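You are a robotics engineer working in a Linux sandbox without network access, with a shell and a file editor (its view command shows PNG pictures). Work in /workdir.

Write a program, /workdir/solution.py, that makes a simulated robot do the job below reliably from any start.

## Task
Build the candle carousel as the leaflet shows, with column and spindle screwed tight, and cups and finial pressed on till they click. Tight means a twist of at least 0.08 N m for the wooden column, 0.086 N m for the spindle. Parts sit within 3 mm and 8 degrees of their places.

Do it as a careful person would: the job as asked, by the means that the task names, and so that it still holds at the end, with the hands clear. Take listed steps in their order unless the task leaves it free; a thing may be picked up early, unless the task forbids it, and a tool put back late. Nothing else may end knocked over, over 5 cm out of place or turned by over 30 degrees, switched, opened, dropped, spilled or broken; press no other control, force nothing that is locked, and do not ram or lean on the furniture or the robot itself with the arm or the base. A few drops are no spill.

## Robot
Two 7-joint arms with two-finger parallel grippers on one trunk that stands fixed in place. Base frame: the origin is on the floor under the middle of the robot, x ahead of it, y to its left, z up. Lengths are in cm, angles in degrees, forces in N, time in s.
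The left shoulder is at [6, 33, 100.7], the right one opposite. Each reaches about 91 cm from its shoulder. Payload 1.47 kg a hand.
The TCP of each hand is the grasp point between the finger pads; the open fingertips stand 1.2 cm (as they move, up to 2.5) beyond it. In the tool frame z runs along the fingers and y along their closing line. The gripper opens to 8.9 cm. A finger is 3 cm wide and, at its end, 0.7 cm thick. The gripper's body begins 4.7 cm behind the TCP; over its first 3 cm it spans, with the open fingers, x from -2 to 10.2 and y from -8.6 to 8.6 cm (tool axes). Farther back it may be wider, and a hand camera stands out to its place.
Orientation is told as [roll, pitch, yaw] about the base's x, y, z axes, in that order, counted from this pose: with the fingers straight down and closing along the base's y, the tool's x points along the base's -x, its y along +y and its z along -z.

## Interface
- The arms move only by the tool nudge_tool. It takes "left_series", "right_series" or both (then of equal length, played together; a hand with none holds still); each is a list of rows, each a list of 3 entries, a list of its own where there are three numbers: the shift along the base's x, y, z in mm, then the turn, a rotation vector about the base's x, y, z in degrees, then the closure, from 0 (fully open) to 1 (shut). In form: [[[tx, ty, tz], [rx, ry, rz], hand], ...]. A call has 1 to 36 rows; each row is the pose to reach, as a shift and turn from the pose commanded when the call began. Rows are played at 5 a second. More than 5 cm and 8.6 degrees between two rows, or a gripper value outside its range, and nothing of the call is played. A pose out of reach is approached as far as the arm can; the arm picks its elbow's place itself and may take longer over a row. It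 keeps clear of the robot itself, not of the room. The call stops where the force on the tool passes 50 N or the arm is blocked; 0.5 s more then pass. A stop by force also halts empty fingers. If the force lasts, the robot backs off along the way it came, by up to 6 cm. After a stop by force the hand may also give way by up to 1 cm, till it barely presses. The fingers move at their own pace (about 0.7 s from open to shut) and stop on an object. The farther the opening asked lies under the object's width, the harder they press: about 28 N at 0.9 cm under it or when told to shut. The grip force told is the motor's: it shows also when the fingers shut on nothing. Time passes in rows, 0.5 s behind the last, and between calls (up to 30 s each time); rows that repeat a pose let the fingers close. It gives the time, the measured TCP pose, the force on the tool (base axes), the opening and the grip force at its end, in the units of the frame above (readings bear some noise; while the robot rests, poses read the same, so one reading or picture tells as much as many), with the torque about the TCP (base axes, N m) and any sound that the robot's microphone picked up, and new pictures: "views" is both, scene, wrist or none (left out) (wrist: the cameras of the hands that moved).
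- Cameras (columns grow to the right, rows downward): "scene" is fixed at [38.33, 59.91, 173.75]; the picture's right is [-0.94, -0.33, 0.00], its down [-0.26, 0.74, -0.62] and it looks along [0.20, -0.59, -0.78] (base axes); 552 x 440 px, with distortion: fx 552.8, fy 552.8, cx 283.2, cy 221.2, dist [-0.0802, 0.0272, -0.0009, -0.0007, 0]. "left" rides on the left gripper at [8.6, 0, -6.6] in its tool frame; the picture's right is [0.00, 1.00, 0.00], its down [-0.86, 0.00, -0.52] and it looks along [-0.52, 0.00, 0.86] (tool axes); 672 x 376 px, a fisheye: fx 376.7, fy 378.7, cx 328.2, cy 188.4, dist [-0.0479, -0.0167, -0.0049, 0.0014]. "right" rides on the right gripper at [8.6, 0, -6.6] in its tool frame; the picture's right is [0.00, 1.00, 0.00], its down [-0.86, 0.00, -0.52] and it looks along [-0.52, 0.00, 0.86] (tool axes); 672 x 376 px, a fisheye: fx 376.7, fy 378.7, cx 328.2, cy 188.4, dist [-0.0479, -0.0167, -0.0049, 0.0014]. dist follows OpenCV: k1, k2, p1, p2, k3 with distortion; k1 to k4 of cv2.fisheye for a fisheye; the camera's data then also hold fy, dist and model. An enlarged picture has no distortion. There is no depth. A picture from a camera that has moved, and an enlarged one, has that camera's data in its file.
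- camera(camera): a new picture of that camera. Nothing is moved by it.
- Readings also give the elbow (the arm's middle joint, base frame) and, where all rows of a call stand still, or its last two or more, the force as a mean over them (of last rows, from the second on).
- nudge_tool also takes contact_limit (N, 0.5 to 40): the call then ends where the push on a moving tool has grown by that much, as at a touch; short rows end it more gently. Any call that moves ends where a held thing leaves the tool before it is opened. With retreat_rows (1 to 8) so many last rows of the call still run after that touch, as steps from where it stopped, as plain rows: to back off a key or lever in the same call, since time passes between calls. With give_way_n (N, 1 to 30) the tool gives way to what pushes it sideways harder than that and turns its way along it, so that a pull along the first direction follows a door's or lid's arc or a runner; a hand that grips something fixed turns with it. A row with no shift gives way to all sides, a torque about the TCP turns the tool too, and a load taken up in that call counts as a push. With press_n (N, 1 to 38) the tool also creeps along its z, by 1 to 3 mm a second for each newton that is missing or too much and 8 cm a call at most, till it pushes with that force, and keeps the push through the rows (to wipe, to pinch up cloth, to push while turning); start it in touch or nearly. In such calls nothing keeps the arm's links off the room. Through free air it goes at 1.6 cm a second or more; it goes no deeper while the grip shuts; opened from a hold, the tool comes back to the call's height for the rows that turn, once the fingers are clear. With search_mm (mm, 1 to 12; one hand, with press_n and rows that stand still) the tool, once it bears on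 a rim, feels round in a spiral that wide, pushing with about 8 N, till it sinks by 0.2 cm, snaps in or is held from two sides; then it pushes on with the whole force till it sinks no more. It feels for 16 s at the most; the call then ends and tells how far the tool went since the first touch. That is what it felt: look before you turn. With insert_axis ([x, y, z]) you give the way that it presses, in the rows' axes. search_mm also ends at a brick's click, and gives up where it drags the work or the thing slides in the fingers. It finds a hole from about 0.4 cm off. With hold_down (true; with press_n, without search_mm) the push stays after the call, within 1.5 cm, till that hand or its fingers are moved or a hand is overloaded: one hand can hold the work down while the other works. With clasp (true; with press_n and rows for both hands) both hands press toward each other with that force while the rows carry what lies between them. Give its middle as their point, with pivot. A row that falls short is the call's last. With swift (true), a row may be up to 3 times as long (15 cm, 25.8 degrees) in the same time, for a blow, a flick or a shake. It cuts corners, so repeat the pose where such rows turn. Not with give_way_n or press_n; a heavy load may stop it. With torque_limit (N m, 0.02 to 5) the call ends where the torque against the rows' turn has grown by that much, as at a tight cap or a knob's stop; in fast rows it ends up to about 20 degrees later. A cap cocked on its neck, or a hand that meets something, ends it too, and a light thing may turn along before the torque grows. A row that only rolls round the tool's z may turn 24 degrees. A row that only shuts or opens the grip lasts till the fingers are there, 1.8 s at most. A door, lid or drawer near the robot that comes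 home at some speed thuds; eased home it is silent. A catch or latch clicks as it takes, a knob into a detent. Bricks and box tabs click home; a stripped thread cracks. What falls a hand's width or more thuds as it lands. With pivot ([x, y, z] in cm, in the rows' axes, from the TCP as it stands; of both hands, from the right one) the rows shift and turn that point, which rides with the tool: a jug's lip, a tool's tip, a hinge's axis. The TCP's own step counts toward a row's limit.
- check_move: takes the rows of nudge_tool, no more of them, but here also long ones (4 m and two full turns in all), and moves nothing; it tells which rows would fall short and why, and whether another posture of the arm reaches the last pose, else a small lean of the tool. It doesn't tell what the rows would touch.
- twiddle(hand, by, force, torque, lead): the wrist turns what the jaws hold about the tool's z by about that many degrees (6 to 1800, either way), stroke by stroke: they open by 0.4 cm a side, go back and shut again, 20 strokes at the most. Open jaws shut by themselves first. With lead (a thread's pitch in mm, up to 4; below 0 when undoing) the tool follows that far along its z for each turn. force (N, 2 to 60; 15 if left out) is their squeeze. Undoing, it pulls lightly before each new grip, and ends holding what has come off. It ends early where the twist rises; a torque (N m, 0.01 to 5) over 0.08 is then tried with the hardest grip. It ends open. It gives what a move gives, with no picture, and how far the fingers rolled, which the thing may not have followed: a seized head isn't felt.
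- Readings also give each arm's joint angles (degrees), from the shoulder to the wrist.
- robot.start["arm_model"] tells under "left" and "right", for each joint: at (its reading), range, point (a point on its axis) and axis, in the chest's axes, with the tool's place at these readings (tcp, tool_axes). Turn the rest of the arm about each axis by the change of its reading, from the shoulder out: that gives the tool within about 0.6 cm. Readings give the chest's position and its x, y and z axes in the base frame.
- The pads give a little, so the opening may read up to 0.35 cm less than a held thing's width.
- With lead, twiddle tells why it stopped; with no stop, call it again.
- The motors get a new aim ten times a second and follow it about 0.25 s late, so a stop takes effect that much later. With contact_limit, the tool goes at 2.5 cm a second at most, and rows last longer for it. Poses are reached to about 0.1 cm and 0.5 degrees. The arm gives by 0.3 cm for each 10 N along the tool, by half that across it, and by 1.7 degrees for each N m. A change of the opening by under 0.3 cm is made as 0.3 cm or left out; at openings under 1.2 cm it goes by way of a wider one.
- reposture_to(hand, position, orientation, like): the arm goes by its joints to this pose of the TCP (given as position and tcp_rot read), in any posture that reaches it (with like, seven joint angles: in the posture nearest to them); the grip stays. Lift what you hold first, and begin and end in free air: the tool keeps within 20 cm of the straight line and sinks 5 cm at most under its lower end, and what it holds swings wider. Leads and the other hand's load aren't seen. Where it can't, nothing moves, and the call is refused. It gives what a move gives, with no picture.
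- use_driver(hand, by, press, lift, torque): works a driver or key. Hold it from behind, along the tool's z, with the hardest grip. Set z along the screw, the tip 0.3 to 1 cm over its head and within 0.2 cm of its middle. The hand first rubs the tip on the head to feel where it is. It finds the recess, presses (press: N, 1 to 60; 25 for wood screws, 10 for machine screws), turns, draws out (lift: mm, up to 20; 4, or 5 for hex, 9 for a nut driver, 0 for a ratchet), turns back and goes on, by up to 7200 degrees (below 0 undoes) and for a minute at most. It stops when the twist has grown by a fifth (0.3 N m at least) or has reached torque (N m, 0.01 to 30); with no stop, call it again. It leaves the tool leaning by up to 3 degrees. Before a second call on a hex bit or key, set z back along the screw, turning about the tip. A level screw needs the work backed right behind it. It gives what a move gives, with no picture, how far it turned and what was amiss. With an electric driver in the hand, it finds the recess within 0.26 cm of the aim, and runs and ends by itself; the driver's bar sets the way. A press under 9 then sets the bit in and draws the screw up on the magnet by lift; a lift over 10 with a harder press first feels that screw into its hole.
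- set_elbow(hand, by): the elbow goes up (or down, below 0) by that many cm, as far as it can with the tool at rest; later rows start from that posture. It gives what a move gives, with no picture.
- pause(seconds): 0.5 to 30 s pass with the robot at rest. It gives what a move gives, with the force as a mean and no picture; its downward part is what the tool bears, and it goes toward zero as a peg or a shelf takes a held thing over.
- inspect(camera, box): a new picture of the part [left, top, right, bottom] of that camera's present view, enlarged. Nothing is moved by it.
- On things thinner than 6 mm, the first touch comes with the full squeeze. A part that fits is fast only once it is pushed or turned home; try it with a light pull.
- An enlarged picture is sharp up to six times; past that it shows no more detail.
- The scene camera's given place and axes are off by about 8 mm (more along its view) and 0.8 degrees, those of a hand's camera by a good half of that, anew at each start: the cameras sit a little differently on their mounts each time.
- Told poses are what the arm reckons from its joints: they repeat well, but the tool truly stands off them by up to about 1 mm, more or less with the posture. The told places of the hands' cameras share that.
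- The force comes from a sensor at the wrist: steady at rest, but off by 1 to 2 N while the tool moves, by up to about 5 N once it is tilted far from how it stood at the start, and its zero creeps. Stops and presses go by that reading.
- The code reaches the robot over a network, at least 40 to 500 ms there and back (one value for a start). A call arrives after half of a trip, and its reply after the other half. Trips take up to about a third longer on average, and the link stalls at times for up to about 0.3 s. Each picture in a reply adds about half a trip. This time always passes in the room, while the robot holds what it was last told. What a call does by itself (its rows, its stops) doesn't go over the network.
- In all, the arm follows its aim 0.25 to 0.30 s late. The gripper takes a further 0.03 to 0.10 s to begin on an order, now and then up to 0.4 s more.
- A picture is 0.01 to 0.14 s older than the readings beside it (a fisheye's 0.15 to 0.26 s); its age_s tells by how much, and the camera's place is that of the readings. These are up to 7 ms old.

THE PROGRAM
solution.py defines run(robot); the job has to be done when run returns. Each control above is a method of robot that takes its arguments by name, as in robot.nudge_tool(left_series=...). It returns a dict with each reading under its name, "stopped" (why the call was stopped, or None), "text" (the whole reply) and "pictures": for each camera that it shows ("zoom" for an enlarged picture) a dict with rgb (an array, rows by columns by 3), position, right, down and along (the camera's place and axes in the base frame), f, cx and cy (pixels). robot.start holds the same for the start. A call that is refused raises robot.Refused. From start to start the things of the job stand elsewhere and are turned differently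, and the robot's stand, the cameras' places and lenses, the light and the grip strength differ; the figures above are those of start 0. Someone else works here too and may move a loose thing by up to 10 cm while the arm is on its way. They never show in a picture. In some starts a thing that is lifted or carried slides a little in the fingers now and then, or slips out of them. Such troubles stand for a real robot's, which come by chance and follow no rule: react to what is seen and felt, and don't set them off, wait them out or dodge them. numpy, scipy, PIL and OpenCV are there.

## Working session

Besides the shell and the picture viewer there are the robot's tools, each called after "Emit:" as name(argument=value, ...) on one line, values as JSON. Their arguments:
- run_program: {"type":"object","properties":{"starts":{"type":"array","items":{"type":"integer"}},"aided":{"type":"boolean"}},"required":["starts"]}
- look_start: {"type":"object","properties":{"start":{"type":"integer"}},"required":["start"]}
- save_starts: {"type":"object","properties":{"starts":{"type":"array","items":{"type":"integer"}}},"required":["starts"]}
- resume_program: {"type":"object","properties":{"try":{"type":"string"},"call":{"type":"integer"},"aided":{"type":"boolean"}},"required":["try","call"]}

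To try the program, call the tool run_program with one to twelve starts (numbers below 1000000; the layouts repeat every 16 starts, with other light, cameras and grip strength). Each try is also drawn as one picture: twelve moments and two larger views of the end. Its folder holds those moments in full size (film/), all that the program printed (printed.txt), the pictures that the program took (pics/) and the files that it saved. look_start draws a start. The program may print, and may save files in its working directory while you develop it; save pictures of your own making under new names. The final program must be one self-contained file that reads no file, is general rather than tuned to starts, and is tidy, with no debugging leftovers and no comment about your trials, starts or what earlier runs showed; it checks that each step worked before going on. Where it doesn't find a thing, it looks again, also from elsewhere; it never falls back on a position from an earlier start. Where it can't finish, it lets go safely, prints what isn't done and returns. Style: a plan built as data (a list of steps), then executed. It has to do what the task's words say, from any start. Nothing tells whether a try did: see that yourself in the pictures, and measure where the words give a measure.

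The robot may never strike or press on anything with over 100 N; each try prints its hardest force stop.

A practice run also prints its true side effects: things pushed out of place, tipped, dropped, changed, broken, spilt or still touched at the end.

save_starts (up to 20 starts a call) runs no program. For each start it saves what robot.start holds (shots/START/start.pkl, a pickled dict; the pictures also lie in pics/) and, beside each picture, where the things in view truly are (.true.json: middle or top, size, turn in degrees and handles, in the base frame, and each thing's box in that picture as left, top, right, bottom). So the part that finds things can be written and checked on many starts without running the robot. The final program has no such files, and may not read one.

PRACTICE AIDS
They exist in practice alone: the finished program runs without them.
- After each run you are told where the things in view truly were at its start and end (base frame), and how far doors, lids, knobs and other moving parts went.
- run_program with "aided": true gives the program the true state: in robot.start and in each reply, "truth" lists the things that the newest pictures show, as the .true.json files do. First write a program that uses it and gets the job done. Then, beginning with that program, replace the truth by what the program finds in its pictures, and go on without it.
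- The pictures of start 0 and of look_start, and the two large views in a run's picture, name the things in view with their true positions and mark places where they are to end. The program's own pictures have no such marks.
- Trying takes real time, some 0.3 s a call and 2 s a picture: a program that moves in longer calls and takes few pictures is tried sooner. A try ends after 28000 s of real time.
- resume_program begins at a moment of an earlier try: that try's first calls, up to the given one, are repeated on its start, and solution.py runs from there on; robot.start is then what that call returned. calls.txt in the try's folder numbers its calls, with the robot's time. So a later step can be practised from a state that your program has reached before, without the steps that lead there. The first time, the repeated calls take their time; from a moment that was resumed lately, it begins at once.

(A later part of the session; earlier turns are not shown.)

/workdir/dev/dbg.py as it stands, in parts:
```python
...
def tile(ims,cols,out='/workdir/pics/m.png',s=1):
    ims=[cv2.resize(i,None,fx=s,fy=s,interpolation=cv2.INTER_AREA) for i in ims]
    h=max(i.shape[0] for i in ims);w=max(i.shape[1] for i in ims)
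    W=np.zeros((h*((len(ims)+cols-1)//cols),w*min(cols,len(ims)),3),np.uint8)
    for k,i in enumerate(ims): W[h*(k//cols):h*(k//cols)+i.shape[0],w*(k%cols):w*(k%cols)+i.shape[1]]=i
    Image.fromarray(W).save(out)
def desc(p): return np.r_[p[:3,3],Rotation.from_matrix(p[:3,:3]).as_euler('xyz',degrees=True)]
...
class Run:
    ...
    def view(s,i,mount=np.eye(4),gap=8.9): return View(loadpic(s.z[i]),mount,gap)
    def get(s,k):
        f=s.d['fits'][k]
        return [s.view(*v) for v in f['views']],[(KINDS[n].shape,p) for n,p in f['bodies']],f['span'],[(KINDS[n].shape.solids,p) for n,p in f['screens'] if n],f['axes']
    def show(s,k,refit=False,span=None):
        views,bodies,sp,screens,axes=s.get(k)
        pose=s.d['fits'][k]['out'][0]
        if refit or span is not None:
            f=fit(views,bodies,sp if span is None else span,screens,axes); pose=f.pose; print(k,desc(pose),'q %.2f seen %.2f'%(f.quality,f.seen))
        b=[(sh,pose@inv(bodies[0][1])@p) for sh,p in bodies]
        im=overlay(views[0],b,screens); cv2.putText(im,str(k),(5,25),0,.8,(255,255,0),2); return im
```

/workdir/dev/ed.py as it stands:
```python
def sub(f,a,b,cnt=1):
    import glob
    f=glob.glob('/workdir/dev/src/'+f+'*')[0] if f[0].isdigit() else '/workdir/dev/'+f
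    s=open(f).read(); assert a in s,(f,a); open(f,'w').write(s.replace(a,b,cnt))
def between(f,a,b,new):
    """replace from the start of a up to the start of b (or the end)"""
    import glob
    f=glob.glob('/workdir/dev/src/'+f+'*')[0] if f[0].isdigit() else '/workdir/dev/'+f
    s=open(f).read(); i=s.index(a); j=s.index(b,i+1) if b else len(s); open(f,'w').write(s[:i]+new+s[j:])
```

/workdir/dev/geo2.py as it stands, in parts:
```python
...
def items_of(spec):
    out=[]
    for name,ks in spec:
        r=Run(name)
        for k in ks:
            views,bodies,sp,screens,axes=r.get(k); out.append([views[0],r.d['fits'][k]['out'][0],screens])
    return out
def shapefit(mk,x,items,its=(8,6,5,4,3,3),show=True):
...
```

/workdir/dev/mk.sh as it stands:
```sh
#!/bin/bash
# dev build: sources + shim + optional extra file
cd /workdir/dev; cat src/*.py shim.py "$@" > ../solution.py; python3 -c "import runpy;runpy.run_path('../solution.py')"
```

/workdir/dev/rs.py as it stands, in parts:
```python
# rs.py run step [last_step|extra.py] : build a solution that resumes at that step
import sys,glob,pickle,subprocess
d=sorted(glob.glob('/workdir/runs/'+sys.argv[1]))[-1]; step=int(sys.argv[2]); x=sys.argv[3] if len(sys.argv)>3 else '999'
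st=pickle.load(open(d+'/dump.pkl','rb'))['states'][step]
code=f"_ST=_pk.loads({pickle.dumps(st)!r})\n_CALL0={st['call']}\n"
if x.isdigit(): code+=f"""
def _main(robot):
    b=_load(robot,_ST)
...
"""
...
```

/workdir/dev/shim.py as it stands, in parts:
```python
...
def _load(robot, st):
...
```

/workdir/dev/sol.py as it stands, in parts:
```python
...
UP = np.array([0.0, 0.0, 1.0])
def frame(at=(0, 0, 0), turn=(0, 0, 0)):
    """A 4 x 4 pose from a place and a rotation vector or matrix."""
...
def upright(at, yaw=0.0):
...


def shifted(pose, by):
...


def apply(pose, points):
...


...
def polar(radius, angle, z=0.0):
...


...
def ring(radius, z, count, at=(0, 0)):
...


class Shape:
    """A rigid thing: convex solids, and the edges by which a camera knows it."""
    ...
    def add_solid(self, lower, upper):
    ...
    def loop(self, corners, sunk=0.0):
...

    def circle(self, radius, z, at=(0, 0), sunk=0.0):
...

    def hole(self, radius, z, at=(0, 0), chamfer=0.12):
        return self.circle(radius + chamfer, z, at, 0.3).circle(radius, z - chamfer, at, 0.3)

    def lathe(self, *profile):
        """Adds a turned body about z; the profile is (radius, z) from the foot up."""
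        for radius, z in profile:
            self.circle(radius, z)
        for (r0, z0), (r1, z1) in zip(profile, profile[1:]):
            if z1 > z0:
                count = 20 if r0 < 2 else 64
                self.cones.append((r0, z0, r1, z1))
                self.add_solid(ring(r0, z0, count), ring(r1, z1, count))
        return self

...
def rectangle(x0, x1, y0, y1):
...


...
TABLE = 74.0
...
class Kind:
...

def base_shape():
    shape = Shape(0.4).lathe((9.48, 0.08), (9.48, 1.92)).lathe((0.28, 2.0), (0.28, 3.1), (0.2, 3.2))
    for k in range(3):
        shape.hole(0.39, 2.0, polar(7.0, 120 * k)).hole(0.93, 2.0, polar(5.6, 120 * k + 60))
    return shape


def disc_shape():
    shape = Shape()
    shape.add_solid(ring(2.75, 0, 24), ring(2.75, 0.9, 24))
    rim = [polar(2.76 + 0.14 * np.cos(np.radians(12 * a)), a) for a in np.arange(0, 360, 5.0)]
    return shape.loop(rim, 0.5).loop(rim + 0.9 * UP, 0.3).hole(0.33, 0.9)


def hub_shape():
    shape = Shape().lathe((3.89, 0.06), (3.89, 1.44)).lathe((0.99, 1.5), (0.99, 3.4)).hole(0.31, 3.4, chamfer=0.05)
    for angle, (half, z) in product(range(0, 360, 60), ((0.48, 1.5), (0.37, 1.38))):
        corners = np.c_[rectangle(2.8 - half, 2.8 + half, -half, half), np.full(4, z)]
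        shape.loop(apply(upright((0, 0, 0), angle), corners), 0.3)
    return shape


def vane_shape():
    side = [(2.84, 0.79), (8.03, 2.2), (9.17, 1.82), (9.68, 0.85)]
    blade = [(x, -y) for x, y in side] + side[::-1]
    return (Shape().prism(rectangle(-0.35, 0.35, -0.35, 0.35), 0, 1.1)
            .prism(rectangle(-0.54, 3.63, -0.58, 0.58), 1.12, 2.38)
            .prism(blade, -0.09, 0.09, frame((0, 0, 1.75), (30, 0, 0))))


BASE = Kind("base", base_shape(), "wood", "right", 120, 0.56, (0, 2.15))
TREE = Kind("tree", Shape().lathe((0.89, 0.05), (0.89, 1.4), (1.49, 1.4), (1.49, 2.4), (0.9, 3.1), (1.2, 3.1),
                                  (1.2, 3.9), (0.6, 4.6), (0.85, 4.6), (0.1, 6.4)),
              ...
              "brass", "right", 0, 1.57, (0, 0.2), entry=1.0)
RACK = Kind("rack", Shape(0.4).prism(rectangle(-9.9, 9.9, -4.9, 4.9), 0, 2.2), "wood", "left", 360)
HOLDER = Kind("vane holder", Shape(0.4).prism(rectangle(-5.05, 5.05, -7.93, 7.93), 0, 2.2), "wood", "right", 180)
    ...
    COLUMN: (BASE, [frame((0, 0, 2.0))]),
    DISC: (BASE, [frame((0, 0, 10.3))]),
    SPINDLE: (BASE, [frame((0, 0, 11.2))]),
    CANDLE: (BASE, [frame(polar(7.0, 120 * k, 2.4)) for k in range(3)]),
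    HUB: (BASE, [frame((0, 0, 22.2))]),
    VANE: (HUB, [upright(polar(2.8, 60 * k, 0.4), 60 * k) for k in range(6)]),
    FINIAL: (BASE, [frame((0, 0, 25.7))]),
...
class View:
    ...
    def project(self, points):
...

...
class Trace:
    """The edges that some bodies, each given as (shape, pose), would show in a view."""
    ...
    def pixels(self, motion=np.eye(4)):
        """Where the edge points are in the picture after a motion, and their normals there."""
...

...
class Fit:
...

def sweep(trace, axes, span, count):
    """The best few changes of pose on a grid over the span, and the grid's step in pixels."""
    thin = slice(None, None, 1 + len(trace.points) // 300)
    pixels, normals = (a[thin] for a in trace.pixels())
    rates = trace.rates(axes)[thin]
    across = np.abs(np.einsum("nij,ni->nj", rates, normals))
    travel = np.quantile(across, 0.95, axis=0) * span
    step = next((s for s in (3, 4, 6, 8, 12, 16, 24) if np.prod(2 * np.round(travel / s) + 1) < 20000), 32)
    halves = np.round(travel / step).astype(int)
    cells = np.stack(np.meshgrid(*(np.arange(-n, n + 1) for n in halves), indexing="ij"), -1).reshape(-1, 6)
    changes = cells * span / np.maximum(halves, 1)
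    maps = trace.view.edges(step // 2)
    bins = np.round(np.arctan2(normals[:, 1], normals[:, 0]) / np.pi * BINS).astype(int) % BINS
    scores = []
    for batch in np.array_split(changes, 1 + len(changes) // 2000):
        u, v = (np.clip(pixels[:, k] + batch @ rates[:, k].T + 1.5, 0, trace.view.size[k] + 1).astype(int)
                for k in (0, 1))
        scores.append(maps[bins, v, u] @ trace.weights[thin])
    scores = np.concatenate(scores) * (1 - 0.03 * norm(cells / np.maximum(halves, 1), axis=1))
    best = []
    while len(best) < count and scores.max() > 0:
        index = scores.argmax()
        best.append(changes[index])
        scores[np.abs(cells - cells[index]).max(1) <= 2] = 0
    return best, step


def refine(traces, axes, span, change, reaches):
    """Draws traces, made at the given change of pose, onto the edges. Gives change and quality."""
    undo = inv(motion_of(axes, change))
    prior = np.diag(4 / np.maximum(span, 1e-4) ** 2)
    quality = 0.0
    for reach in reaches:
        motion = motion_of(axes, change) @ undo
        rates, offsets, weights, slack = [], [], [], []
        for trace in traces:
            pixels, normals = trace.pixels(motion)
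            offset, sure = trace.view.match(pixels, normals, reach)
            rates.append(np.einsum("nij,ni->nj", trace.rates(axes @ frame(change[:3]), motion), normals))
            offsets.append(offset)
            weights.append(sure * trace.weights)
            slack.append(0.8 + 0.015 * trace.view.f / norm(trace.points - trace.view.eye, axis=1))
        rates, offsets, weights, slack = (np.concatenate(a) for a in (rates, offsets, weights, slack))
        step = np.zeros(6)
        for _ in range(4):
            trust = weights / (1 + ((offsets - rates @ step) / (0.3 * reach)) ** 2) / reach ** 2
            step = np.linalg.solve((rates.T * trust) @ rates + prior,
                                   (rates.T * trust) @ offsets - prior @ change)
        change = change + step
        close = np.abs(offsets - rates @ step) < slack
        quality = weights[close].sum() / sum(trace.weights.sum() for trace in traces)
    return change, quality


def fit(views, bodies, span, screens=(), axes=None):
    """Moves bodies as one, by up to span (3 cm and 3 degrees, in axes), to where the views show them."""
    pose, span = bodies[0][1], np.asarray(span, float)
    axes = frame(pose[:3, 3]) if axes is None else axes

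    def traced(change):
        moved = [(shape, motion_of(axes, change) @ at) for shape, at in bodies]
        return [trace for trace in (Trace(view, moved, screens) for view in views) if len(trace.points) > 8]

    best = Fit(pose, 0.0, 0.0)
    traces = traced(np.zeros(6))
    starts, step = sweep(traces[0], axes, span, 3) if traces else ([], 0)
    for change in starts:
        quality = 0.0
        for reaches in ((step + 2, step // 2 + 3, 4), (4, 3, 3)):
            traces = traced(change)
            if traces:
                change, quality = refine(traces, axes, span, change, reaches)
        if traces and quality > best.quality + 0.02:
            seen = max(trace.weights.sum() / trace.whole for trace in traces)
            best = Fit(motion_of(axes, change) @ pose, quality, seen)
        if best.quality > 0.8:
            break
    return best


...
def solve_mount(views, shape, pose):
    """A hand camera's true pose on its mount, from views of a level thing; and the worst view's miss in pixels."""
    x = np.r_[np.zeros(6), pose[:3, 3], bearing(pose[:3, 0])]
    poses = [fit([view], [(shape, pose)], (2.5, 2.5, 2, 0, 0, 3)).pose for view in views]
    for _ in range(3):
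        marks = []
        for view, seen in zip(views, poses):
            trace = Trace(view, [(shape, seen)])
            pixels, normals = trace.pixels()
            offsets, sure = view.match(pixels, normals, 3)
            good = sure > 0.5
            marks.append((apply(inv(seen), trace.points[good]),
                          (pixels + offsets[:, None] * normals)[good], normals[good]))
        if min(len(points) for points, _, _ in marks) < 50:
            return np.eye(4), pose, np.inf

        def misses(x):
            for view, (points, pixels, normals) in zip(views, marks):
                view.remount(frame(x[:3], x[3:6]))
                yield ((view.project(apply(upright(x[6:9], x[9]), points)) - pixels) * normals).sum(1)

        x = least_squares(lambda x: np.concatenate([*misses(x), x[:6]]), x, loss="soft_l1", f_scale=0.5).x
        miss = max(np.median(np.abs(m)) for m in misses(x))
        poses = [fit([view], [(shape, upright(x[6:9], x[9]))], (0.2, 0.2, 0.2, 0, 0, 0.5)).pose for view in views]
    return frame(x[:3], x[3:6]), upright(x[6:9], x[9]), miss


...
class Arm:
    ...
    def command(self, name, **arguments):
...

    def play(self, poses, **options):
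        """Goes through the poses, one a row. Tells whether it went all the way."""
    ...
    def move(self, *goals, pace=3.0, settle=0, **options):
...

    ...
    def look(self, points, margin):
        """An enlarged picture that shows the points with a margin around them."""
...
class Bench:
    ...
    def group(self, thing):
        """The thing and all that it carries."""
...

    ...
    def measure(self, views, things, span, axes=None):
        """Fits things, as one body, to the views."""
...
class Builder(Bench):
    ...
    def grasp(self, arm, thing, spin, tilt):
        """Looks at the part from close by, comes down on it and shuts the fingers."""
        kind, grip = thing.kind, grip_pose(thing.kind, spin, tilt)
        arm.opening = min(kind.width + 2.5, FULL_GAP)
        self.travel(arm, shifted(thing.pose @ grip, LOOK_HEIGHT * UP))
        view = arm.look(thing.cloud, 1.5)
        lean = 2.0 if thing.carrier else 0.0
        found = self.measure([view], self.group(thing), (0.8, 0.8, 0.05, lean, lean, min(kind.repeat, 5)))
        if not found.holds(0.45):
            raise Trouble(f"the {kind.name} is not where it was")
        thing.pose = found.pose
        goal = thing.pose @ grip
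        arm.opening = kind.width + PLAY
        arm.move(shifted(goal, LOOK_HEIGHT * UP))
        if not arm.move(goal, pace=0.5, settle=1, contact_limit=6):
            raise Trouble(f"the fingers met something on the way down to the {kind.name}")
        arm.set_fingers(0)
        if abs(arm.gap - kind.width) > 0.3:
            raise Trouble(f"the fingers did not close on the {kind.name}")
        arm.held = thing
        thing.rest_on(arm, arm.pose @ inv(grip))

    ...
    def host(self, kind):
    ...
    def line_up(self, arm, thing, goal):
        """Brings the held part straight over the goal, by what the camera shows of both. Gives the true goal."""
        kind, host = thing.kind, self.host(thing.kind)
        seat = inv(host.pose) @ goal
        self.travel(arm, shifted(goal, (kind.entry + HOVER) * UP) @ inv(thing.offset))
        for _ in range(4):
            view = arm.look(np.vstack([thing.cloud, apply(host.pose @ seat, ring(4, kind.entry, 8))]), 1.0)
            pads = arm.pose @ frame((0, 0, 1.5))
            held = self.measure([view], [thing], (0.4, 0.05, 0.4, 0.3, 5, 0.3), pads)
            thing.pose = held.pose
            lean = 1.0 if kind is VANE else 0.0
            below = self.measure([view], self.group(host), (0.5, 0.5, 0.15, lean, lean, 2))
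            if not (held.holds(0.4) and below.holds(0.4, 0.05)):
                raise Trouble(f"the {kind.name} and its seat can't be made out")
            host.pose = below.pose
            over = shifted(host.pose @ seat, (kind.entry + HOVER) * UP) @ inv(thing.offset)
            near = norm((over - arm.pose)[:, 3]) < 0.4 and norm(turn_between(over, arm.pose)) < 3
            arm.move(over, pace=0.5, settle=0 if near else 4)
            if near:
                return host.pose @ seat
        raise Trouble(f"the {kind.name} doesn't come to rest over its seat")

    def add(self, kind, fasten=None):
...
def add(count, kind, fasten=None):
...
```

View /workdir/pics/m.png

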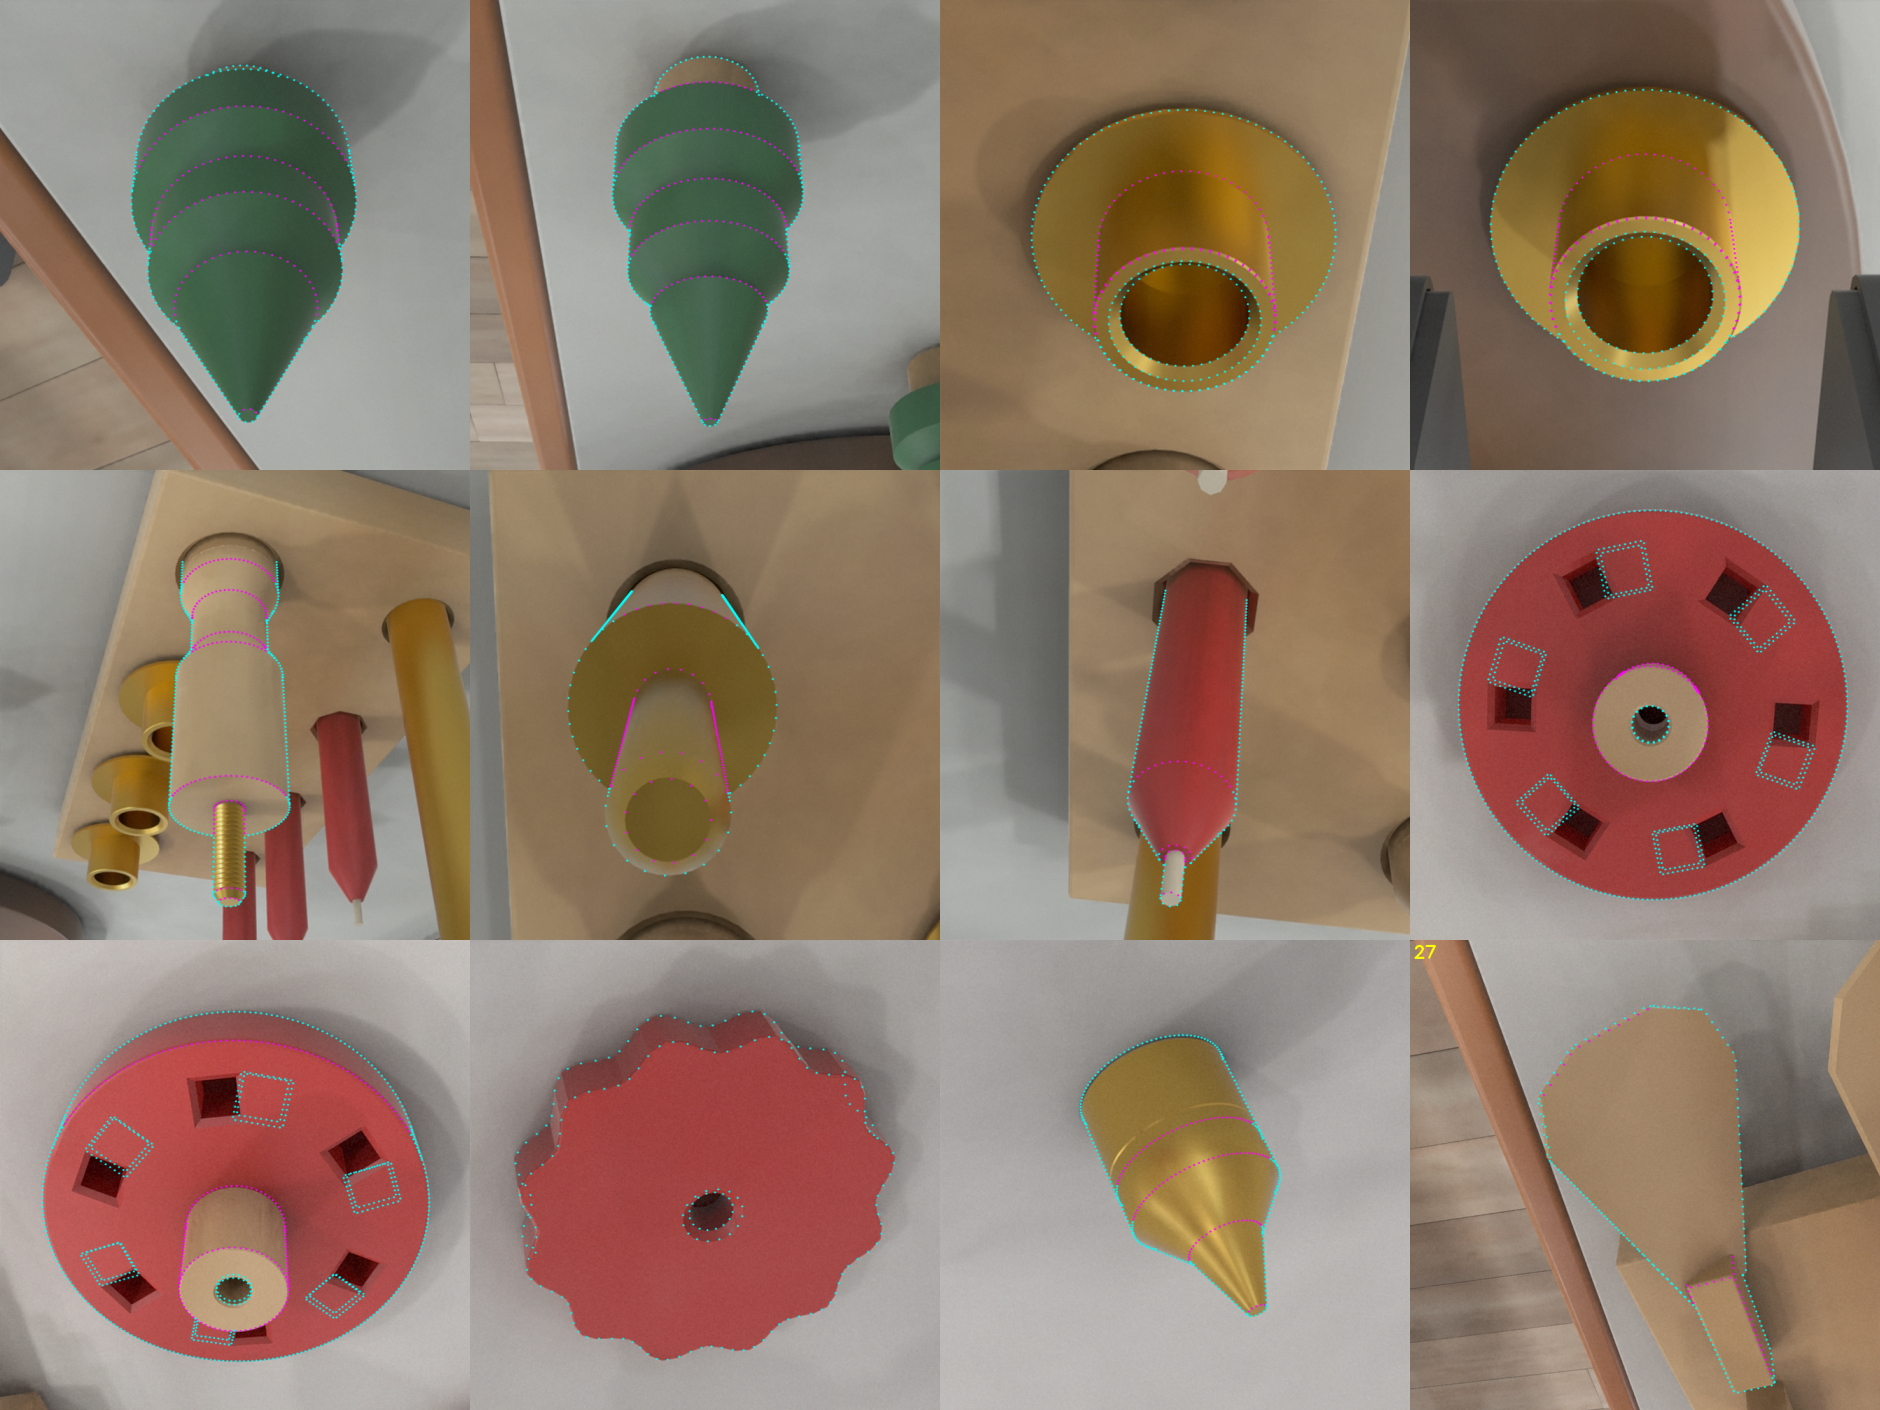

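```bash
cd /workdir/dev; python3 - <<'EOF'
from ed import *
between('20',"def base_shape():","def vane_shape():",'''def base_shape():
    shape = Shape(0.4).lathe((9.48, 0.08), (9.48, 1.92)).lathe((0.3, 2.0), (0.3, 3.05), (0.2, 3.2))
    for k in range(3):
        shape.hole(0.39, 2.0, polar(7.0, 120 * k)).hole(0.93, 2.0, polar(5.6, 120 * k + 60))
    return shape


def disc_shape():
    shape = Shape()
    shape.add_solid(ring(2.75, 0, 24), ring(2.75, 0.9, 24))
    rim = [polar(2.76 + 0.145 * np.cos(np.radians(12 * a)), a) for a in np.arange(0, 360, 5.0)]
    return shape.loop(rim, 0.5).loop(rim + 0.9 * UP, 0.3).circle(0.34, 0.9, sunk=0.3)


def hub_shape():
    shape = Shape().lathe((3.9, 0.04), (3.9, 1.4)).lathe((1.0, 1.4), (1.0, 3.4)).circle(0.32, 3.4, sunk=0.3)
    for angle, (half, z) in product(range(0, 360, 60), ((0.49, 1.4), (0.37, 1.28))):
        corners = np.c_[rectangle(2.8 - half, 2.8 + half, -half, half), np.full(4, z)]
        shape.loop(apply(upright((0, 0, 0), angle), corners), 0.3)
    return shape


''')
between('20',"TREE = Kind","RACK = Kind",'''TREE = Kind("tree", Shape().lathe((0.9, 0.05), (0.9, 1.4), (1.5, 1.4), (1.5, 2.4), (0.9, 3.1), (1.2, 3.1),
                                  (1.2, 3.9), (0.6, 4.6), (0.85, 4.6), (0.1, 6.4)),
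            "green", "left", 0, 3.0, (0, 1.25), entry=0.8)
CUP = Kind("cup", Shape().lathe((0.39, 0.05), (0.39, 1.0), (1.5, 1.0), (1.8, 1.28)).lathe((1.0, 1.28), (1.0, 2.8))
           .hole(0.72, 2.8), "brass", "left", 0, 2.0, (0, 1.45), entry=1.0)
COLUMN = Kind("column", Shape().lathe((1.2, 0), (1.2, 2.4), (0.9, 3.1), (0.9, 4.4), (1.2, 5.0), (1.2, 8.4),
                                      (0.3, 8.4), (0.3, 10.25), (0.2, 10.4)),
              "wood", "left", 0, 2.4, (0, 5.6), entry=1.2)
DISC = Kind("disc", disc_shape(), "red", "right", 30, 5.7, (0, 0.12), tuple(range(15, 360, 30)), 2.0)
SPINDLE = Kind("spindle", Shape().lathe((0.8, 0), (0.8, 10.8), (0.3, 10.8), (0.3, 15.15), (0.2, 15.3)),
               "brass", "left", 0, 1.6, (0, 8.8), entry=1.1)
CANDLE = Kind("candle", Shape().lathe((0.7, 0.04), (0.7, 6.6), (0.2, 7.6), (0.12, 7.6), (0.12, 8.3)),
              "red", "left", 0, 1.4, (0, 4.6), entry=1.4)
HUB = Kind("hub", hub_shape(), "red", "right", 60, 2.0, (0, 1.7), entry=4.5)
VANE = Kind("vane", vane_shape(), "wood", "right", 360, 1.2, (1.0, 1.25), (0, 180), 1.1)
FINIAL = Kind("finial", Shape(0.1).lathe((0.8, 0), (0.8, 1.6), (0.4, 2.1), (0.1, 2.9)),
              "brass", "right", 0, 1.6, (0, 0.2), entry=1.0)
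''')
sub('20',"(0, 0, 10.3)","(0, 0, 10.4)");sub('20',"(0, 0, 11.2)","(0, 0, 11.3)");sub('20',"(0, 0, 22.2)","(0, 0, 22.1)");sub('20',"60 * k, 0.4)","60 * k, 0.3)");sub('20',"25.7","25.6")
sub('30','''def sweep(trace, axes, span, count):
    """The best few changes of pose on a grid over the span, and the grid's step in pixels."""''','''def sweep(trace, axes, span):
    """The best few changes of pose on a grid over the span, each as (score, change, the grid's step in pixels)."""''')
sub('30',"scores.append(maps[bins, v, u] @ trace.weights[thin])","scores.append(np.average(maps[bins, v, u], 1, trace.weights[thin]))")
between('30',"    while len(best) < count","def refine",'''    while len(best) < 3 and scores.max() > 0:
        index = scores.argmax()
        best.append((scores[index], changes[index], step))
        scores[np.abs(cells - cells[index]).max(1) <= 2] = 0
    return best


''')
between('30',"    best = Fit(pose, 0.0, 0.0)","        quality = 0.0\n        for reaches",'''    starts, sectors = [], int(np.ceil(span[5] / 8)) or 1
    for yaw in (2 * np.arange(sectors) + 1 - sectors) * span[5] / sectors:
        turned = np.array([0, 0, 0, 0, 0, yaw])
        for trace in traced(turned)[:1]:
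            starts += [(score, change + turned, step)
                       for score, change, step in sweep(trace, axes, span / [1, 1, 1, 1, 1, sectors])]
    best = Fit(pose, 0.0, 0.0)
    for _, change, step in sorted(starts, key=lambda start: -start[0])[:3]:
''')
sub('35',"np.concatenate([*misses(x), x[:6]]), x, loss","np.concatenate([*misses(x), x[:6], np.full(100, 3 * (x[8] - TABLE))]),\n                          x, loss")
sub('70',"(0.8, 0.8, 0.05, lean","(0.8, 0.8, 0.4, lean")
sub('70',"(0.4, 0.05, 0.4, 0.3, 5, 0.3)","(0.4, 0.15, 0.4, 0.3, 5, 0.3)")
sub('70',"(0.5, 0.5, 0.15, lean","(0.5, 0.5, 0.3, lean")
EOF
python3 - <<'EOF'
from dbg import *
for n in ('010_start0','010_start9','010_start13'):
    r=Run(n)
    for k,f in enumerate(r.d['fits']):
        if f['bodies'][0][0] in('hub','disc','base') and f['span'][5]>8 and f['out'][1]>.4:
            t=time.time(); print(f['bodies'][0][0],desc(f['out'][0])[5].round(1),round(f['out'][1],2),end=' -> '); r.show(k,True)
    st=r.d['states'][2]; ids=[f['views'][0][0] for f in r.d['fits'] if tuple(f['span'])==(2.5,2.5,2,0,0,3)]
    for ii in (ids[:4],ids[4:]):
        m,p,miss=solve_mount([r.view(i) for i in ii],BASE.shape,st['things'][0][2]['offset']); print(desc(m),desc(p),miss)
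from geo2 import *
R='011_start0'; it=items_of([(R,range(18,21))])
for x in it: x[1]=fit([x[0]],[(HUB.shape,x[1])],(.2,.2,.2,0,0,30)).pose
def hub(t,k,d,a,b,bz):
    s=Shape(.1).lathe((3.9,.04),(3.9,t)).lathe((k,t),(k,3.4)).circle(.32,3.4,sunk=.3)
    for angle,(half,z) in product(range(0,360,60),((a,t),(b,bz))): s.loop(apply(upright((0,0,0),angle),np.c_[rectangle(d-half,d+half,-half,half),np.full(4,z)]),.3)
    return s
shapefit(hub,[1.4,1,2.8,.49,.37,1.28],it)
def base(t,r1,r2,a1,a2,b1,b2,c):
    s=Shape(.2).lathe((9.49,.08),(9.49,t)).lathe((0.3, 2.0), (0.3, 3.05), (0.2, 3.2))
    for k in range(3): s.circle(a1,2,polar(r1,120*k),.3).circle(a2,c,polar(r1,120*k),.3).circle(b1,2,polar(r2,120*k+60),.3).circle(b2,c,polar(r2,120*k+60),.3)
    return s
sp=[(n,[k for k,f in enumerate(Run(n).d['fits']) if tuple(f['span'])==(2.5,2.5,2,0,0,3)][1:8:2]) for n in('010_start0','010_start9','010_start13')]
ims=shapefit(base,[1.92,7,5.6,.51,.39,1.05,.93,1.88],items_of(sp+[('010_start0',[61,64])]),its=(4,3,3,3))
EOF
```

```text
base 2.6 0.78 -> 0 [70.187 -8.408 74.022 -0.    -0.     2.623] q 0.78 seen 1.00
hub 15.3 0.63 -> 25 [ 74.112 -25.605  73.849   0.     -0.    -28.407] q 0.76 seen 1.00
disc -1.0 0.68 -> 28 [ 82.224 -35.265  73.98    0.     -0.     -1.036] q 0.72 seen 1.00
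[ 0.412 -0.103  0.031  0.204 -0.783  0.84 ] [70.408 -8.275 74.004  0.     0.     1.588] 0.502308551815206
[-0.051  0.186  0.404  0.887 -0.103  0.755] [70.441 -8.41  74.055  0.     0.     1.705] 0.5851732493671946
base -4.8 0.78 -> 0 [72.358 -9.56  74.97  -0.    -0.    -4.84 ] q 0.78 seen 1.00
hub -23.1 0.73 -> 28 [ 76.914 -26.025  73.744   0.      0.    -23.144] q 0.75 seen 1.00
disc -9.6 0.79 -> 31 [ 76.389 -38.33   73.944   0.     -0.     -9.607] q 0.88 seen 1.00
[-0.141 -0.176  1.156  0.415  0.046  0.543] [72.452 -9.399 73.929  0.     0.    -5.37 ] 0.6992281665726336
[0.986 0.296 0.6   0.324 0.283 0.277] [72.447 -9.106 74.119  0.     0.    -5.303] 0.5510315417926688
base -0.3 0.77 -> 0 [71.136 -9.796 73.226 -0.    -0.    -0.308] q 0.77 seen 1.00
hub -8.9 0.65 -> 28 [ 78.173 -26.474  73.811   0.     -0.    -24.545] q 0.77 seen 1.00
disc -2.8 0.8 -> 31 [ 78.818 -36.737  73.942   0.     -0.     -2.781] q 0.90 seen 1.00
[-0.227  0.315 -0.613  0.35   0.031 -0.134] [71.048 -9.543 73.989  0.     0.    -0.225] 0.4497720737961575
[-0.222 -0.225  0.821  0.255 -0.732  0.012] [70.911 -9.495 74.059  0.     0.     0.176] 0.48639173683490394
med 0.24 {'t': 1.412, 'k': 1.011, 'd': 2.824, 'a': 0.494, 'b': 0.367, 'bz': 1.316}
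   z [73.94 73.97 73.98]
med 0.16 {'t': 1.909, 'r1': 7.07, 'r2': 5.62, 'a1': 0.486, 'a2': 0.386, 'b1': 1.038, 'b2': 0.963, 'c': 1.707}
   z [74.07 74.05 74.45 74.44 75.13 75.11 74.44 74.84 73.32 73.34 74.99 74.84 74.05 74.17]
```

```bash
cd /workdir/dev; python3 - <<'EOF'
from dbg import *
ims=[]
for n,k in (('010_start0',61),('010_start9',64),('010_start0',64),('010_start0',89)):
    r=Run(n); views,bodies,sp,sc,ax=r.get(k); v=views[0]
    p=fit(views,bodies[:1],(.5,.5,.5,.5,.5,1),sc).pose
    big=cv2.resize((255*(v.rgb/255.)**.75).astype(np.uint8),None,fx=4,fy=4,interpolation=cv2.INTER_CUBIC)
    t=Trace(v,[(BASE.shape,p)],sc)
    for q in t.pixels()[0]: cv2.circle(big,(int((q[0]*4+1.5)*16),int((q[1]*4+1.5)*16)),24,(0,255,255),-1,cv2.LINE_AA,4)
    c=0
    for pt in [polar(7,0,2),polar(7,120,2),polar(5.6,60,2),polar(5.6,300,2),polar(9.5,20,2),polar(9.5,70,2),polar(9.5,250,2),polar(9.5,130,2),polar(0,0,2.5)]:
        q=(v.project(apply(p,pt))*4).astype(int)
        if min(q)>60 and max(q)<2628 and c<6:
            q=np.clip(q,140,2548); ims.append(big[q[1]-140:q[1]+140,q[0]-140:q[0]+140]); c+=1
tile(ims,6)
EOF
```

```text
(no output)
```

View /workdir/pics/m.png

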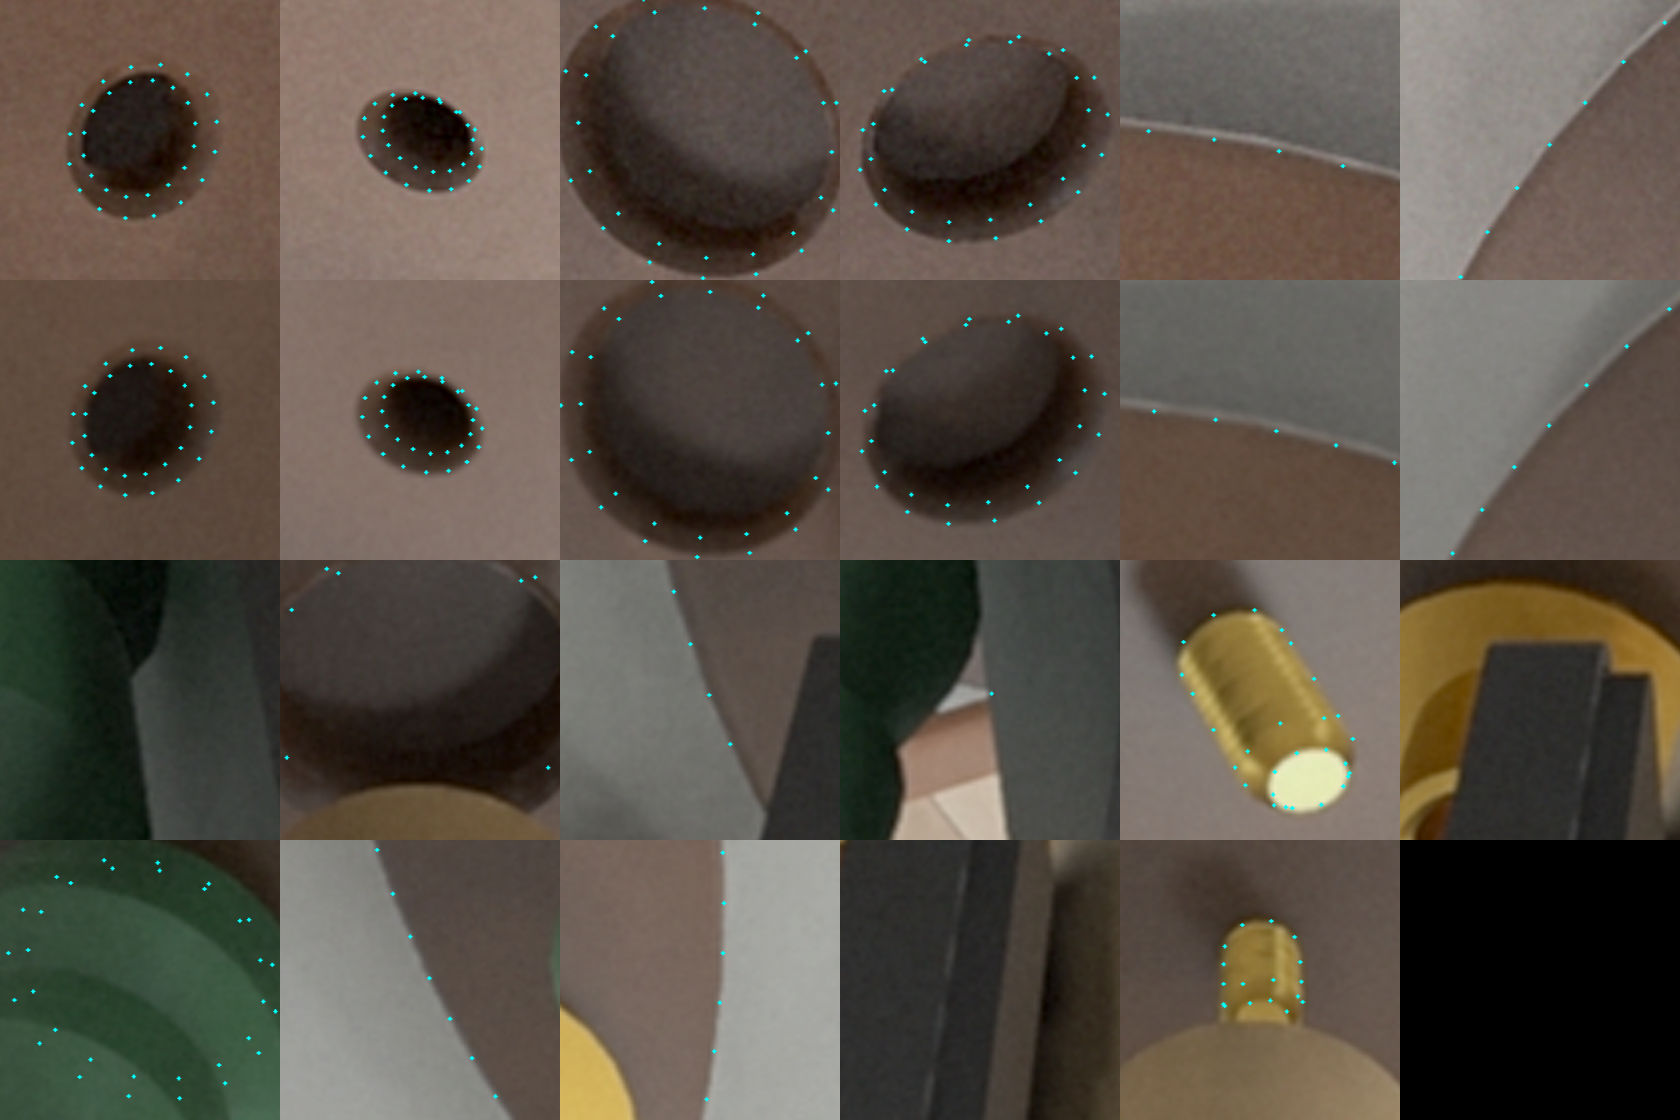

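```bash
cd /workdir/dev; python3 - <<'EOF'
from ed import *
sub('20',"lathe((9.48, 0.08), (9.48, 1.92))","lathe((9.47, 0.05), (9.44, 1.97))")
sub('20',"shape.hole(0.39, 2.0, polar(7.0, 120 * k)).hole(0.93, 2.0, polar(5.6, 120 * k + 60))","shape.hole(0.38, 2.0, 0.3, polar(7.0, 120 * k)).hole(0.93, 2.0, 0.3, polar(5.6, 120 * k + 60))")
sub('20',".hole(0.72, 2.8)",".hole(0.725, 2.8, 0.12)")
between('10',"    def hole(","    def lathe",'''    def hole(self, radius, z, lead_in, at=(0, 0)):
        return self.circle(radius + 0.11, z, at, 0.3).circle(radius, z - lead_in, at, 0.3 + lead_in)

''')
between('70',"            view = arm.look(np.vstack([thing.cloud","            if not (held.holds",'''            close, wide = arm.look(thing.cloud, 1.0), arm.look(apply(host.pose @ seat, ring(7, kind.entry, 8)), 1.0)
            pads = arm.pose @ frame((0, 0, 1.5))
            held = self.measure([close], [thing], (0.4, 0.15, 0.4, 0.3, 5, 0.3), pads)
            thing.pose = held.pose
            lean = 1.0 if kind is VANE else 0.0
            below = self.measure([wide, close], self.group(host), (0.5, 0.5, 0.3, lean, lean, 2))
''')
EOF
cat > x2.py <<'EOF'
def _main(robot):
    b=_load(robot,_ST)
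    def m1(self,arm,thing,goal):
        arm.play([arm.aim]*15,press_n=30,give_way_n=2,insert_axis=[0,0,-1]); print('   pressed',thing.at-goal[:3,3])
        arm.play([arm.aim]*6,press_n=2,give_way_n=1,insert_axis=[0,0,-1])
    def m2(self,arm,thing,goal):
        arm.move(shifted(arm.aim,-4*UP),pace=.15,contact_limit=32); print('   pressed',thing.at-goal[:3,3])
    def m3(self,arm,thing,goal):
        arm.play([arm.aim]*10,press_n=30,search_mm=2,insert_axis=[0,0,-1]); print('   pressed',thing.at-goal[:3,3])
    def scr(self,arm,thing,goal):
        arm.play([arm.aim]*8,press_n=4,give_way_n=1); print('   pressed',thing.at-goal[:3,3])
        for k in range(4):
            arm.opening=3
            arm.command('twiddle',hand=arm.side,by=720 if k==0 else 1800,lead=1.0,torque=0.11,force=15)
            v=arm.look(self.base.cloud,1); self.measure([v],[self.base],(1,1,.3,0,0,30)); self.measure([v],[thing],(.3,.3,.6,2,2,0))
    for m in (m1,m2,m3): b.add(CUP,m)
    b.add(COLUMN,scr)
EOF
python3 rs.py 010_start0 11 x2.py
```

```text
try 010_start0 call 92
```

Emit:
resume_program(try="010_start0", call=92, aided=true)

```text
start 0: the program ran to its end; ended at 452 s after 70 calls; force stops 0; side effects: none; picture: runs/012_start0/film.png
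truly, at the start (base frame, cm): carousel base middle [70.4, -8.4, 75.6], turned -88.0 degrees; slim candle middle [74.9, 12.8, 78.4], turned -93.0 degrees; wooden tree middle [60.4, 8.6, 77.2], turned -83.0 degrees; slim candle middle [75.1, 17.7, 78.4], turned -93.0 degrees; wooden tree middle [54.3, 17.0, 77.2], turned -115.0 degrees; slim candle middle [75.4, 22.7, 78.4], turned -93.0 degrees; wooden tree middle [61.5, 18.3, 77.2], turned -76.0 degrees; scalloped disc middle [82.1, -35.3, 74.4], turned -90.0 degrees; vane hub middle [74.1, -25.7, 75.7], turned -88.0 degrees; vane middle [56.6, -44.4, 76.6], turned -81.0 degrees; vane middle [62.1, -43.5, 76.6], turned -81.0 degrees; vane middle [67.5, -42.7, 76.6], turned -81.0 degrees; vane middle [54.8, -32.9, 76.6], turned 99.0 degrees; vane middle [60.3, -32.1, 76.6], turned 99.0 degrees; vane middle [65.7, -31.2, 76.6], turned 99.0 degrees; candle cup middle [69.5, 13.0, 76.6], turned -93.0 degrees
truly, at the end (base frame, cm): carousel base middle [60.2, -3.0, 75.6], turned -88.0 degrees; slim candle middle [74.9, 12.8, 78.4], turned -93.0 degrees; wooden tree middle [54.6, -3.2, 78.4], turned -37.0 degrees; slim candle middle [75.1, 17.7, 78.4], turned -93.0 degrees; wooden tree middle [62.8, 1.9, 78.4], turned -129.0 degrees; slim candle middle [75.4, 22.7, 78.4], turned -93.0 degrees; wooden tree middle [63.2, -7.8, 78.4], turned -99.0 degrees; scalloped disc middle [82.1, -35.3, 74.4], turned -90.0 degrees; vane hub middle [74.1, -25.7, 75.7], turned -88.0 degrees; vane middle [56.6, -44.4, 76.6], turned -81.0 degrees; vane middle [62.1, -43.5, 76.6], turned -81.0 degrees; vane middle [67.5, -42.7, 76.6], turned -81.0 degrees; vane middle [54.8, -32.9, 76.6], turned 99.0 degrees; vane middle [60.3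, -32.1, 76.6], turned 99.0 degrees; vane middle [65.7, -31.2, 76.6], turned 99.0 degrees; candle cup middle [67.3, -2.8, 77.0], turned -179.0 degrees
```

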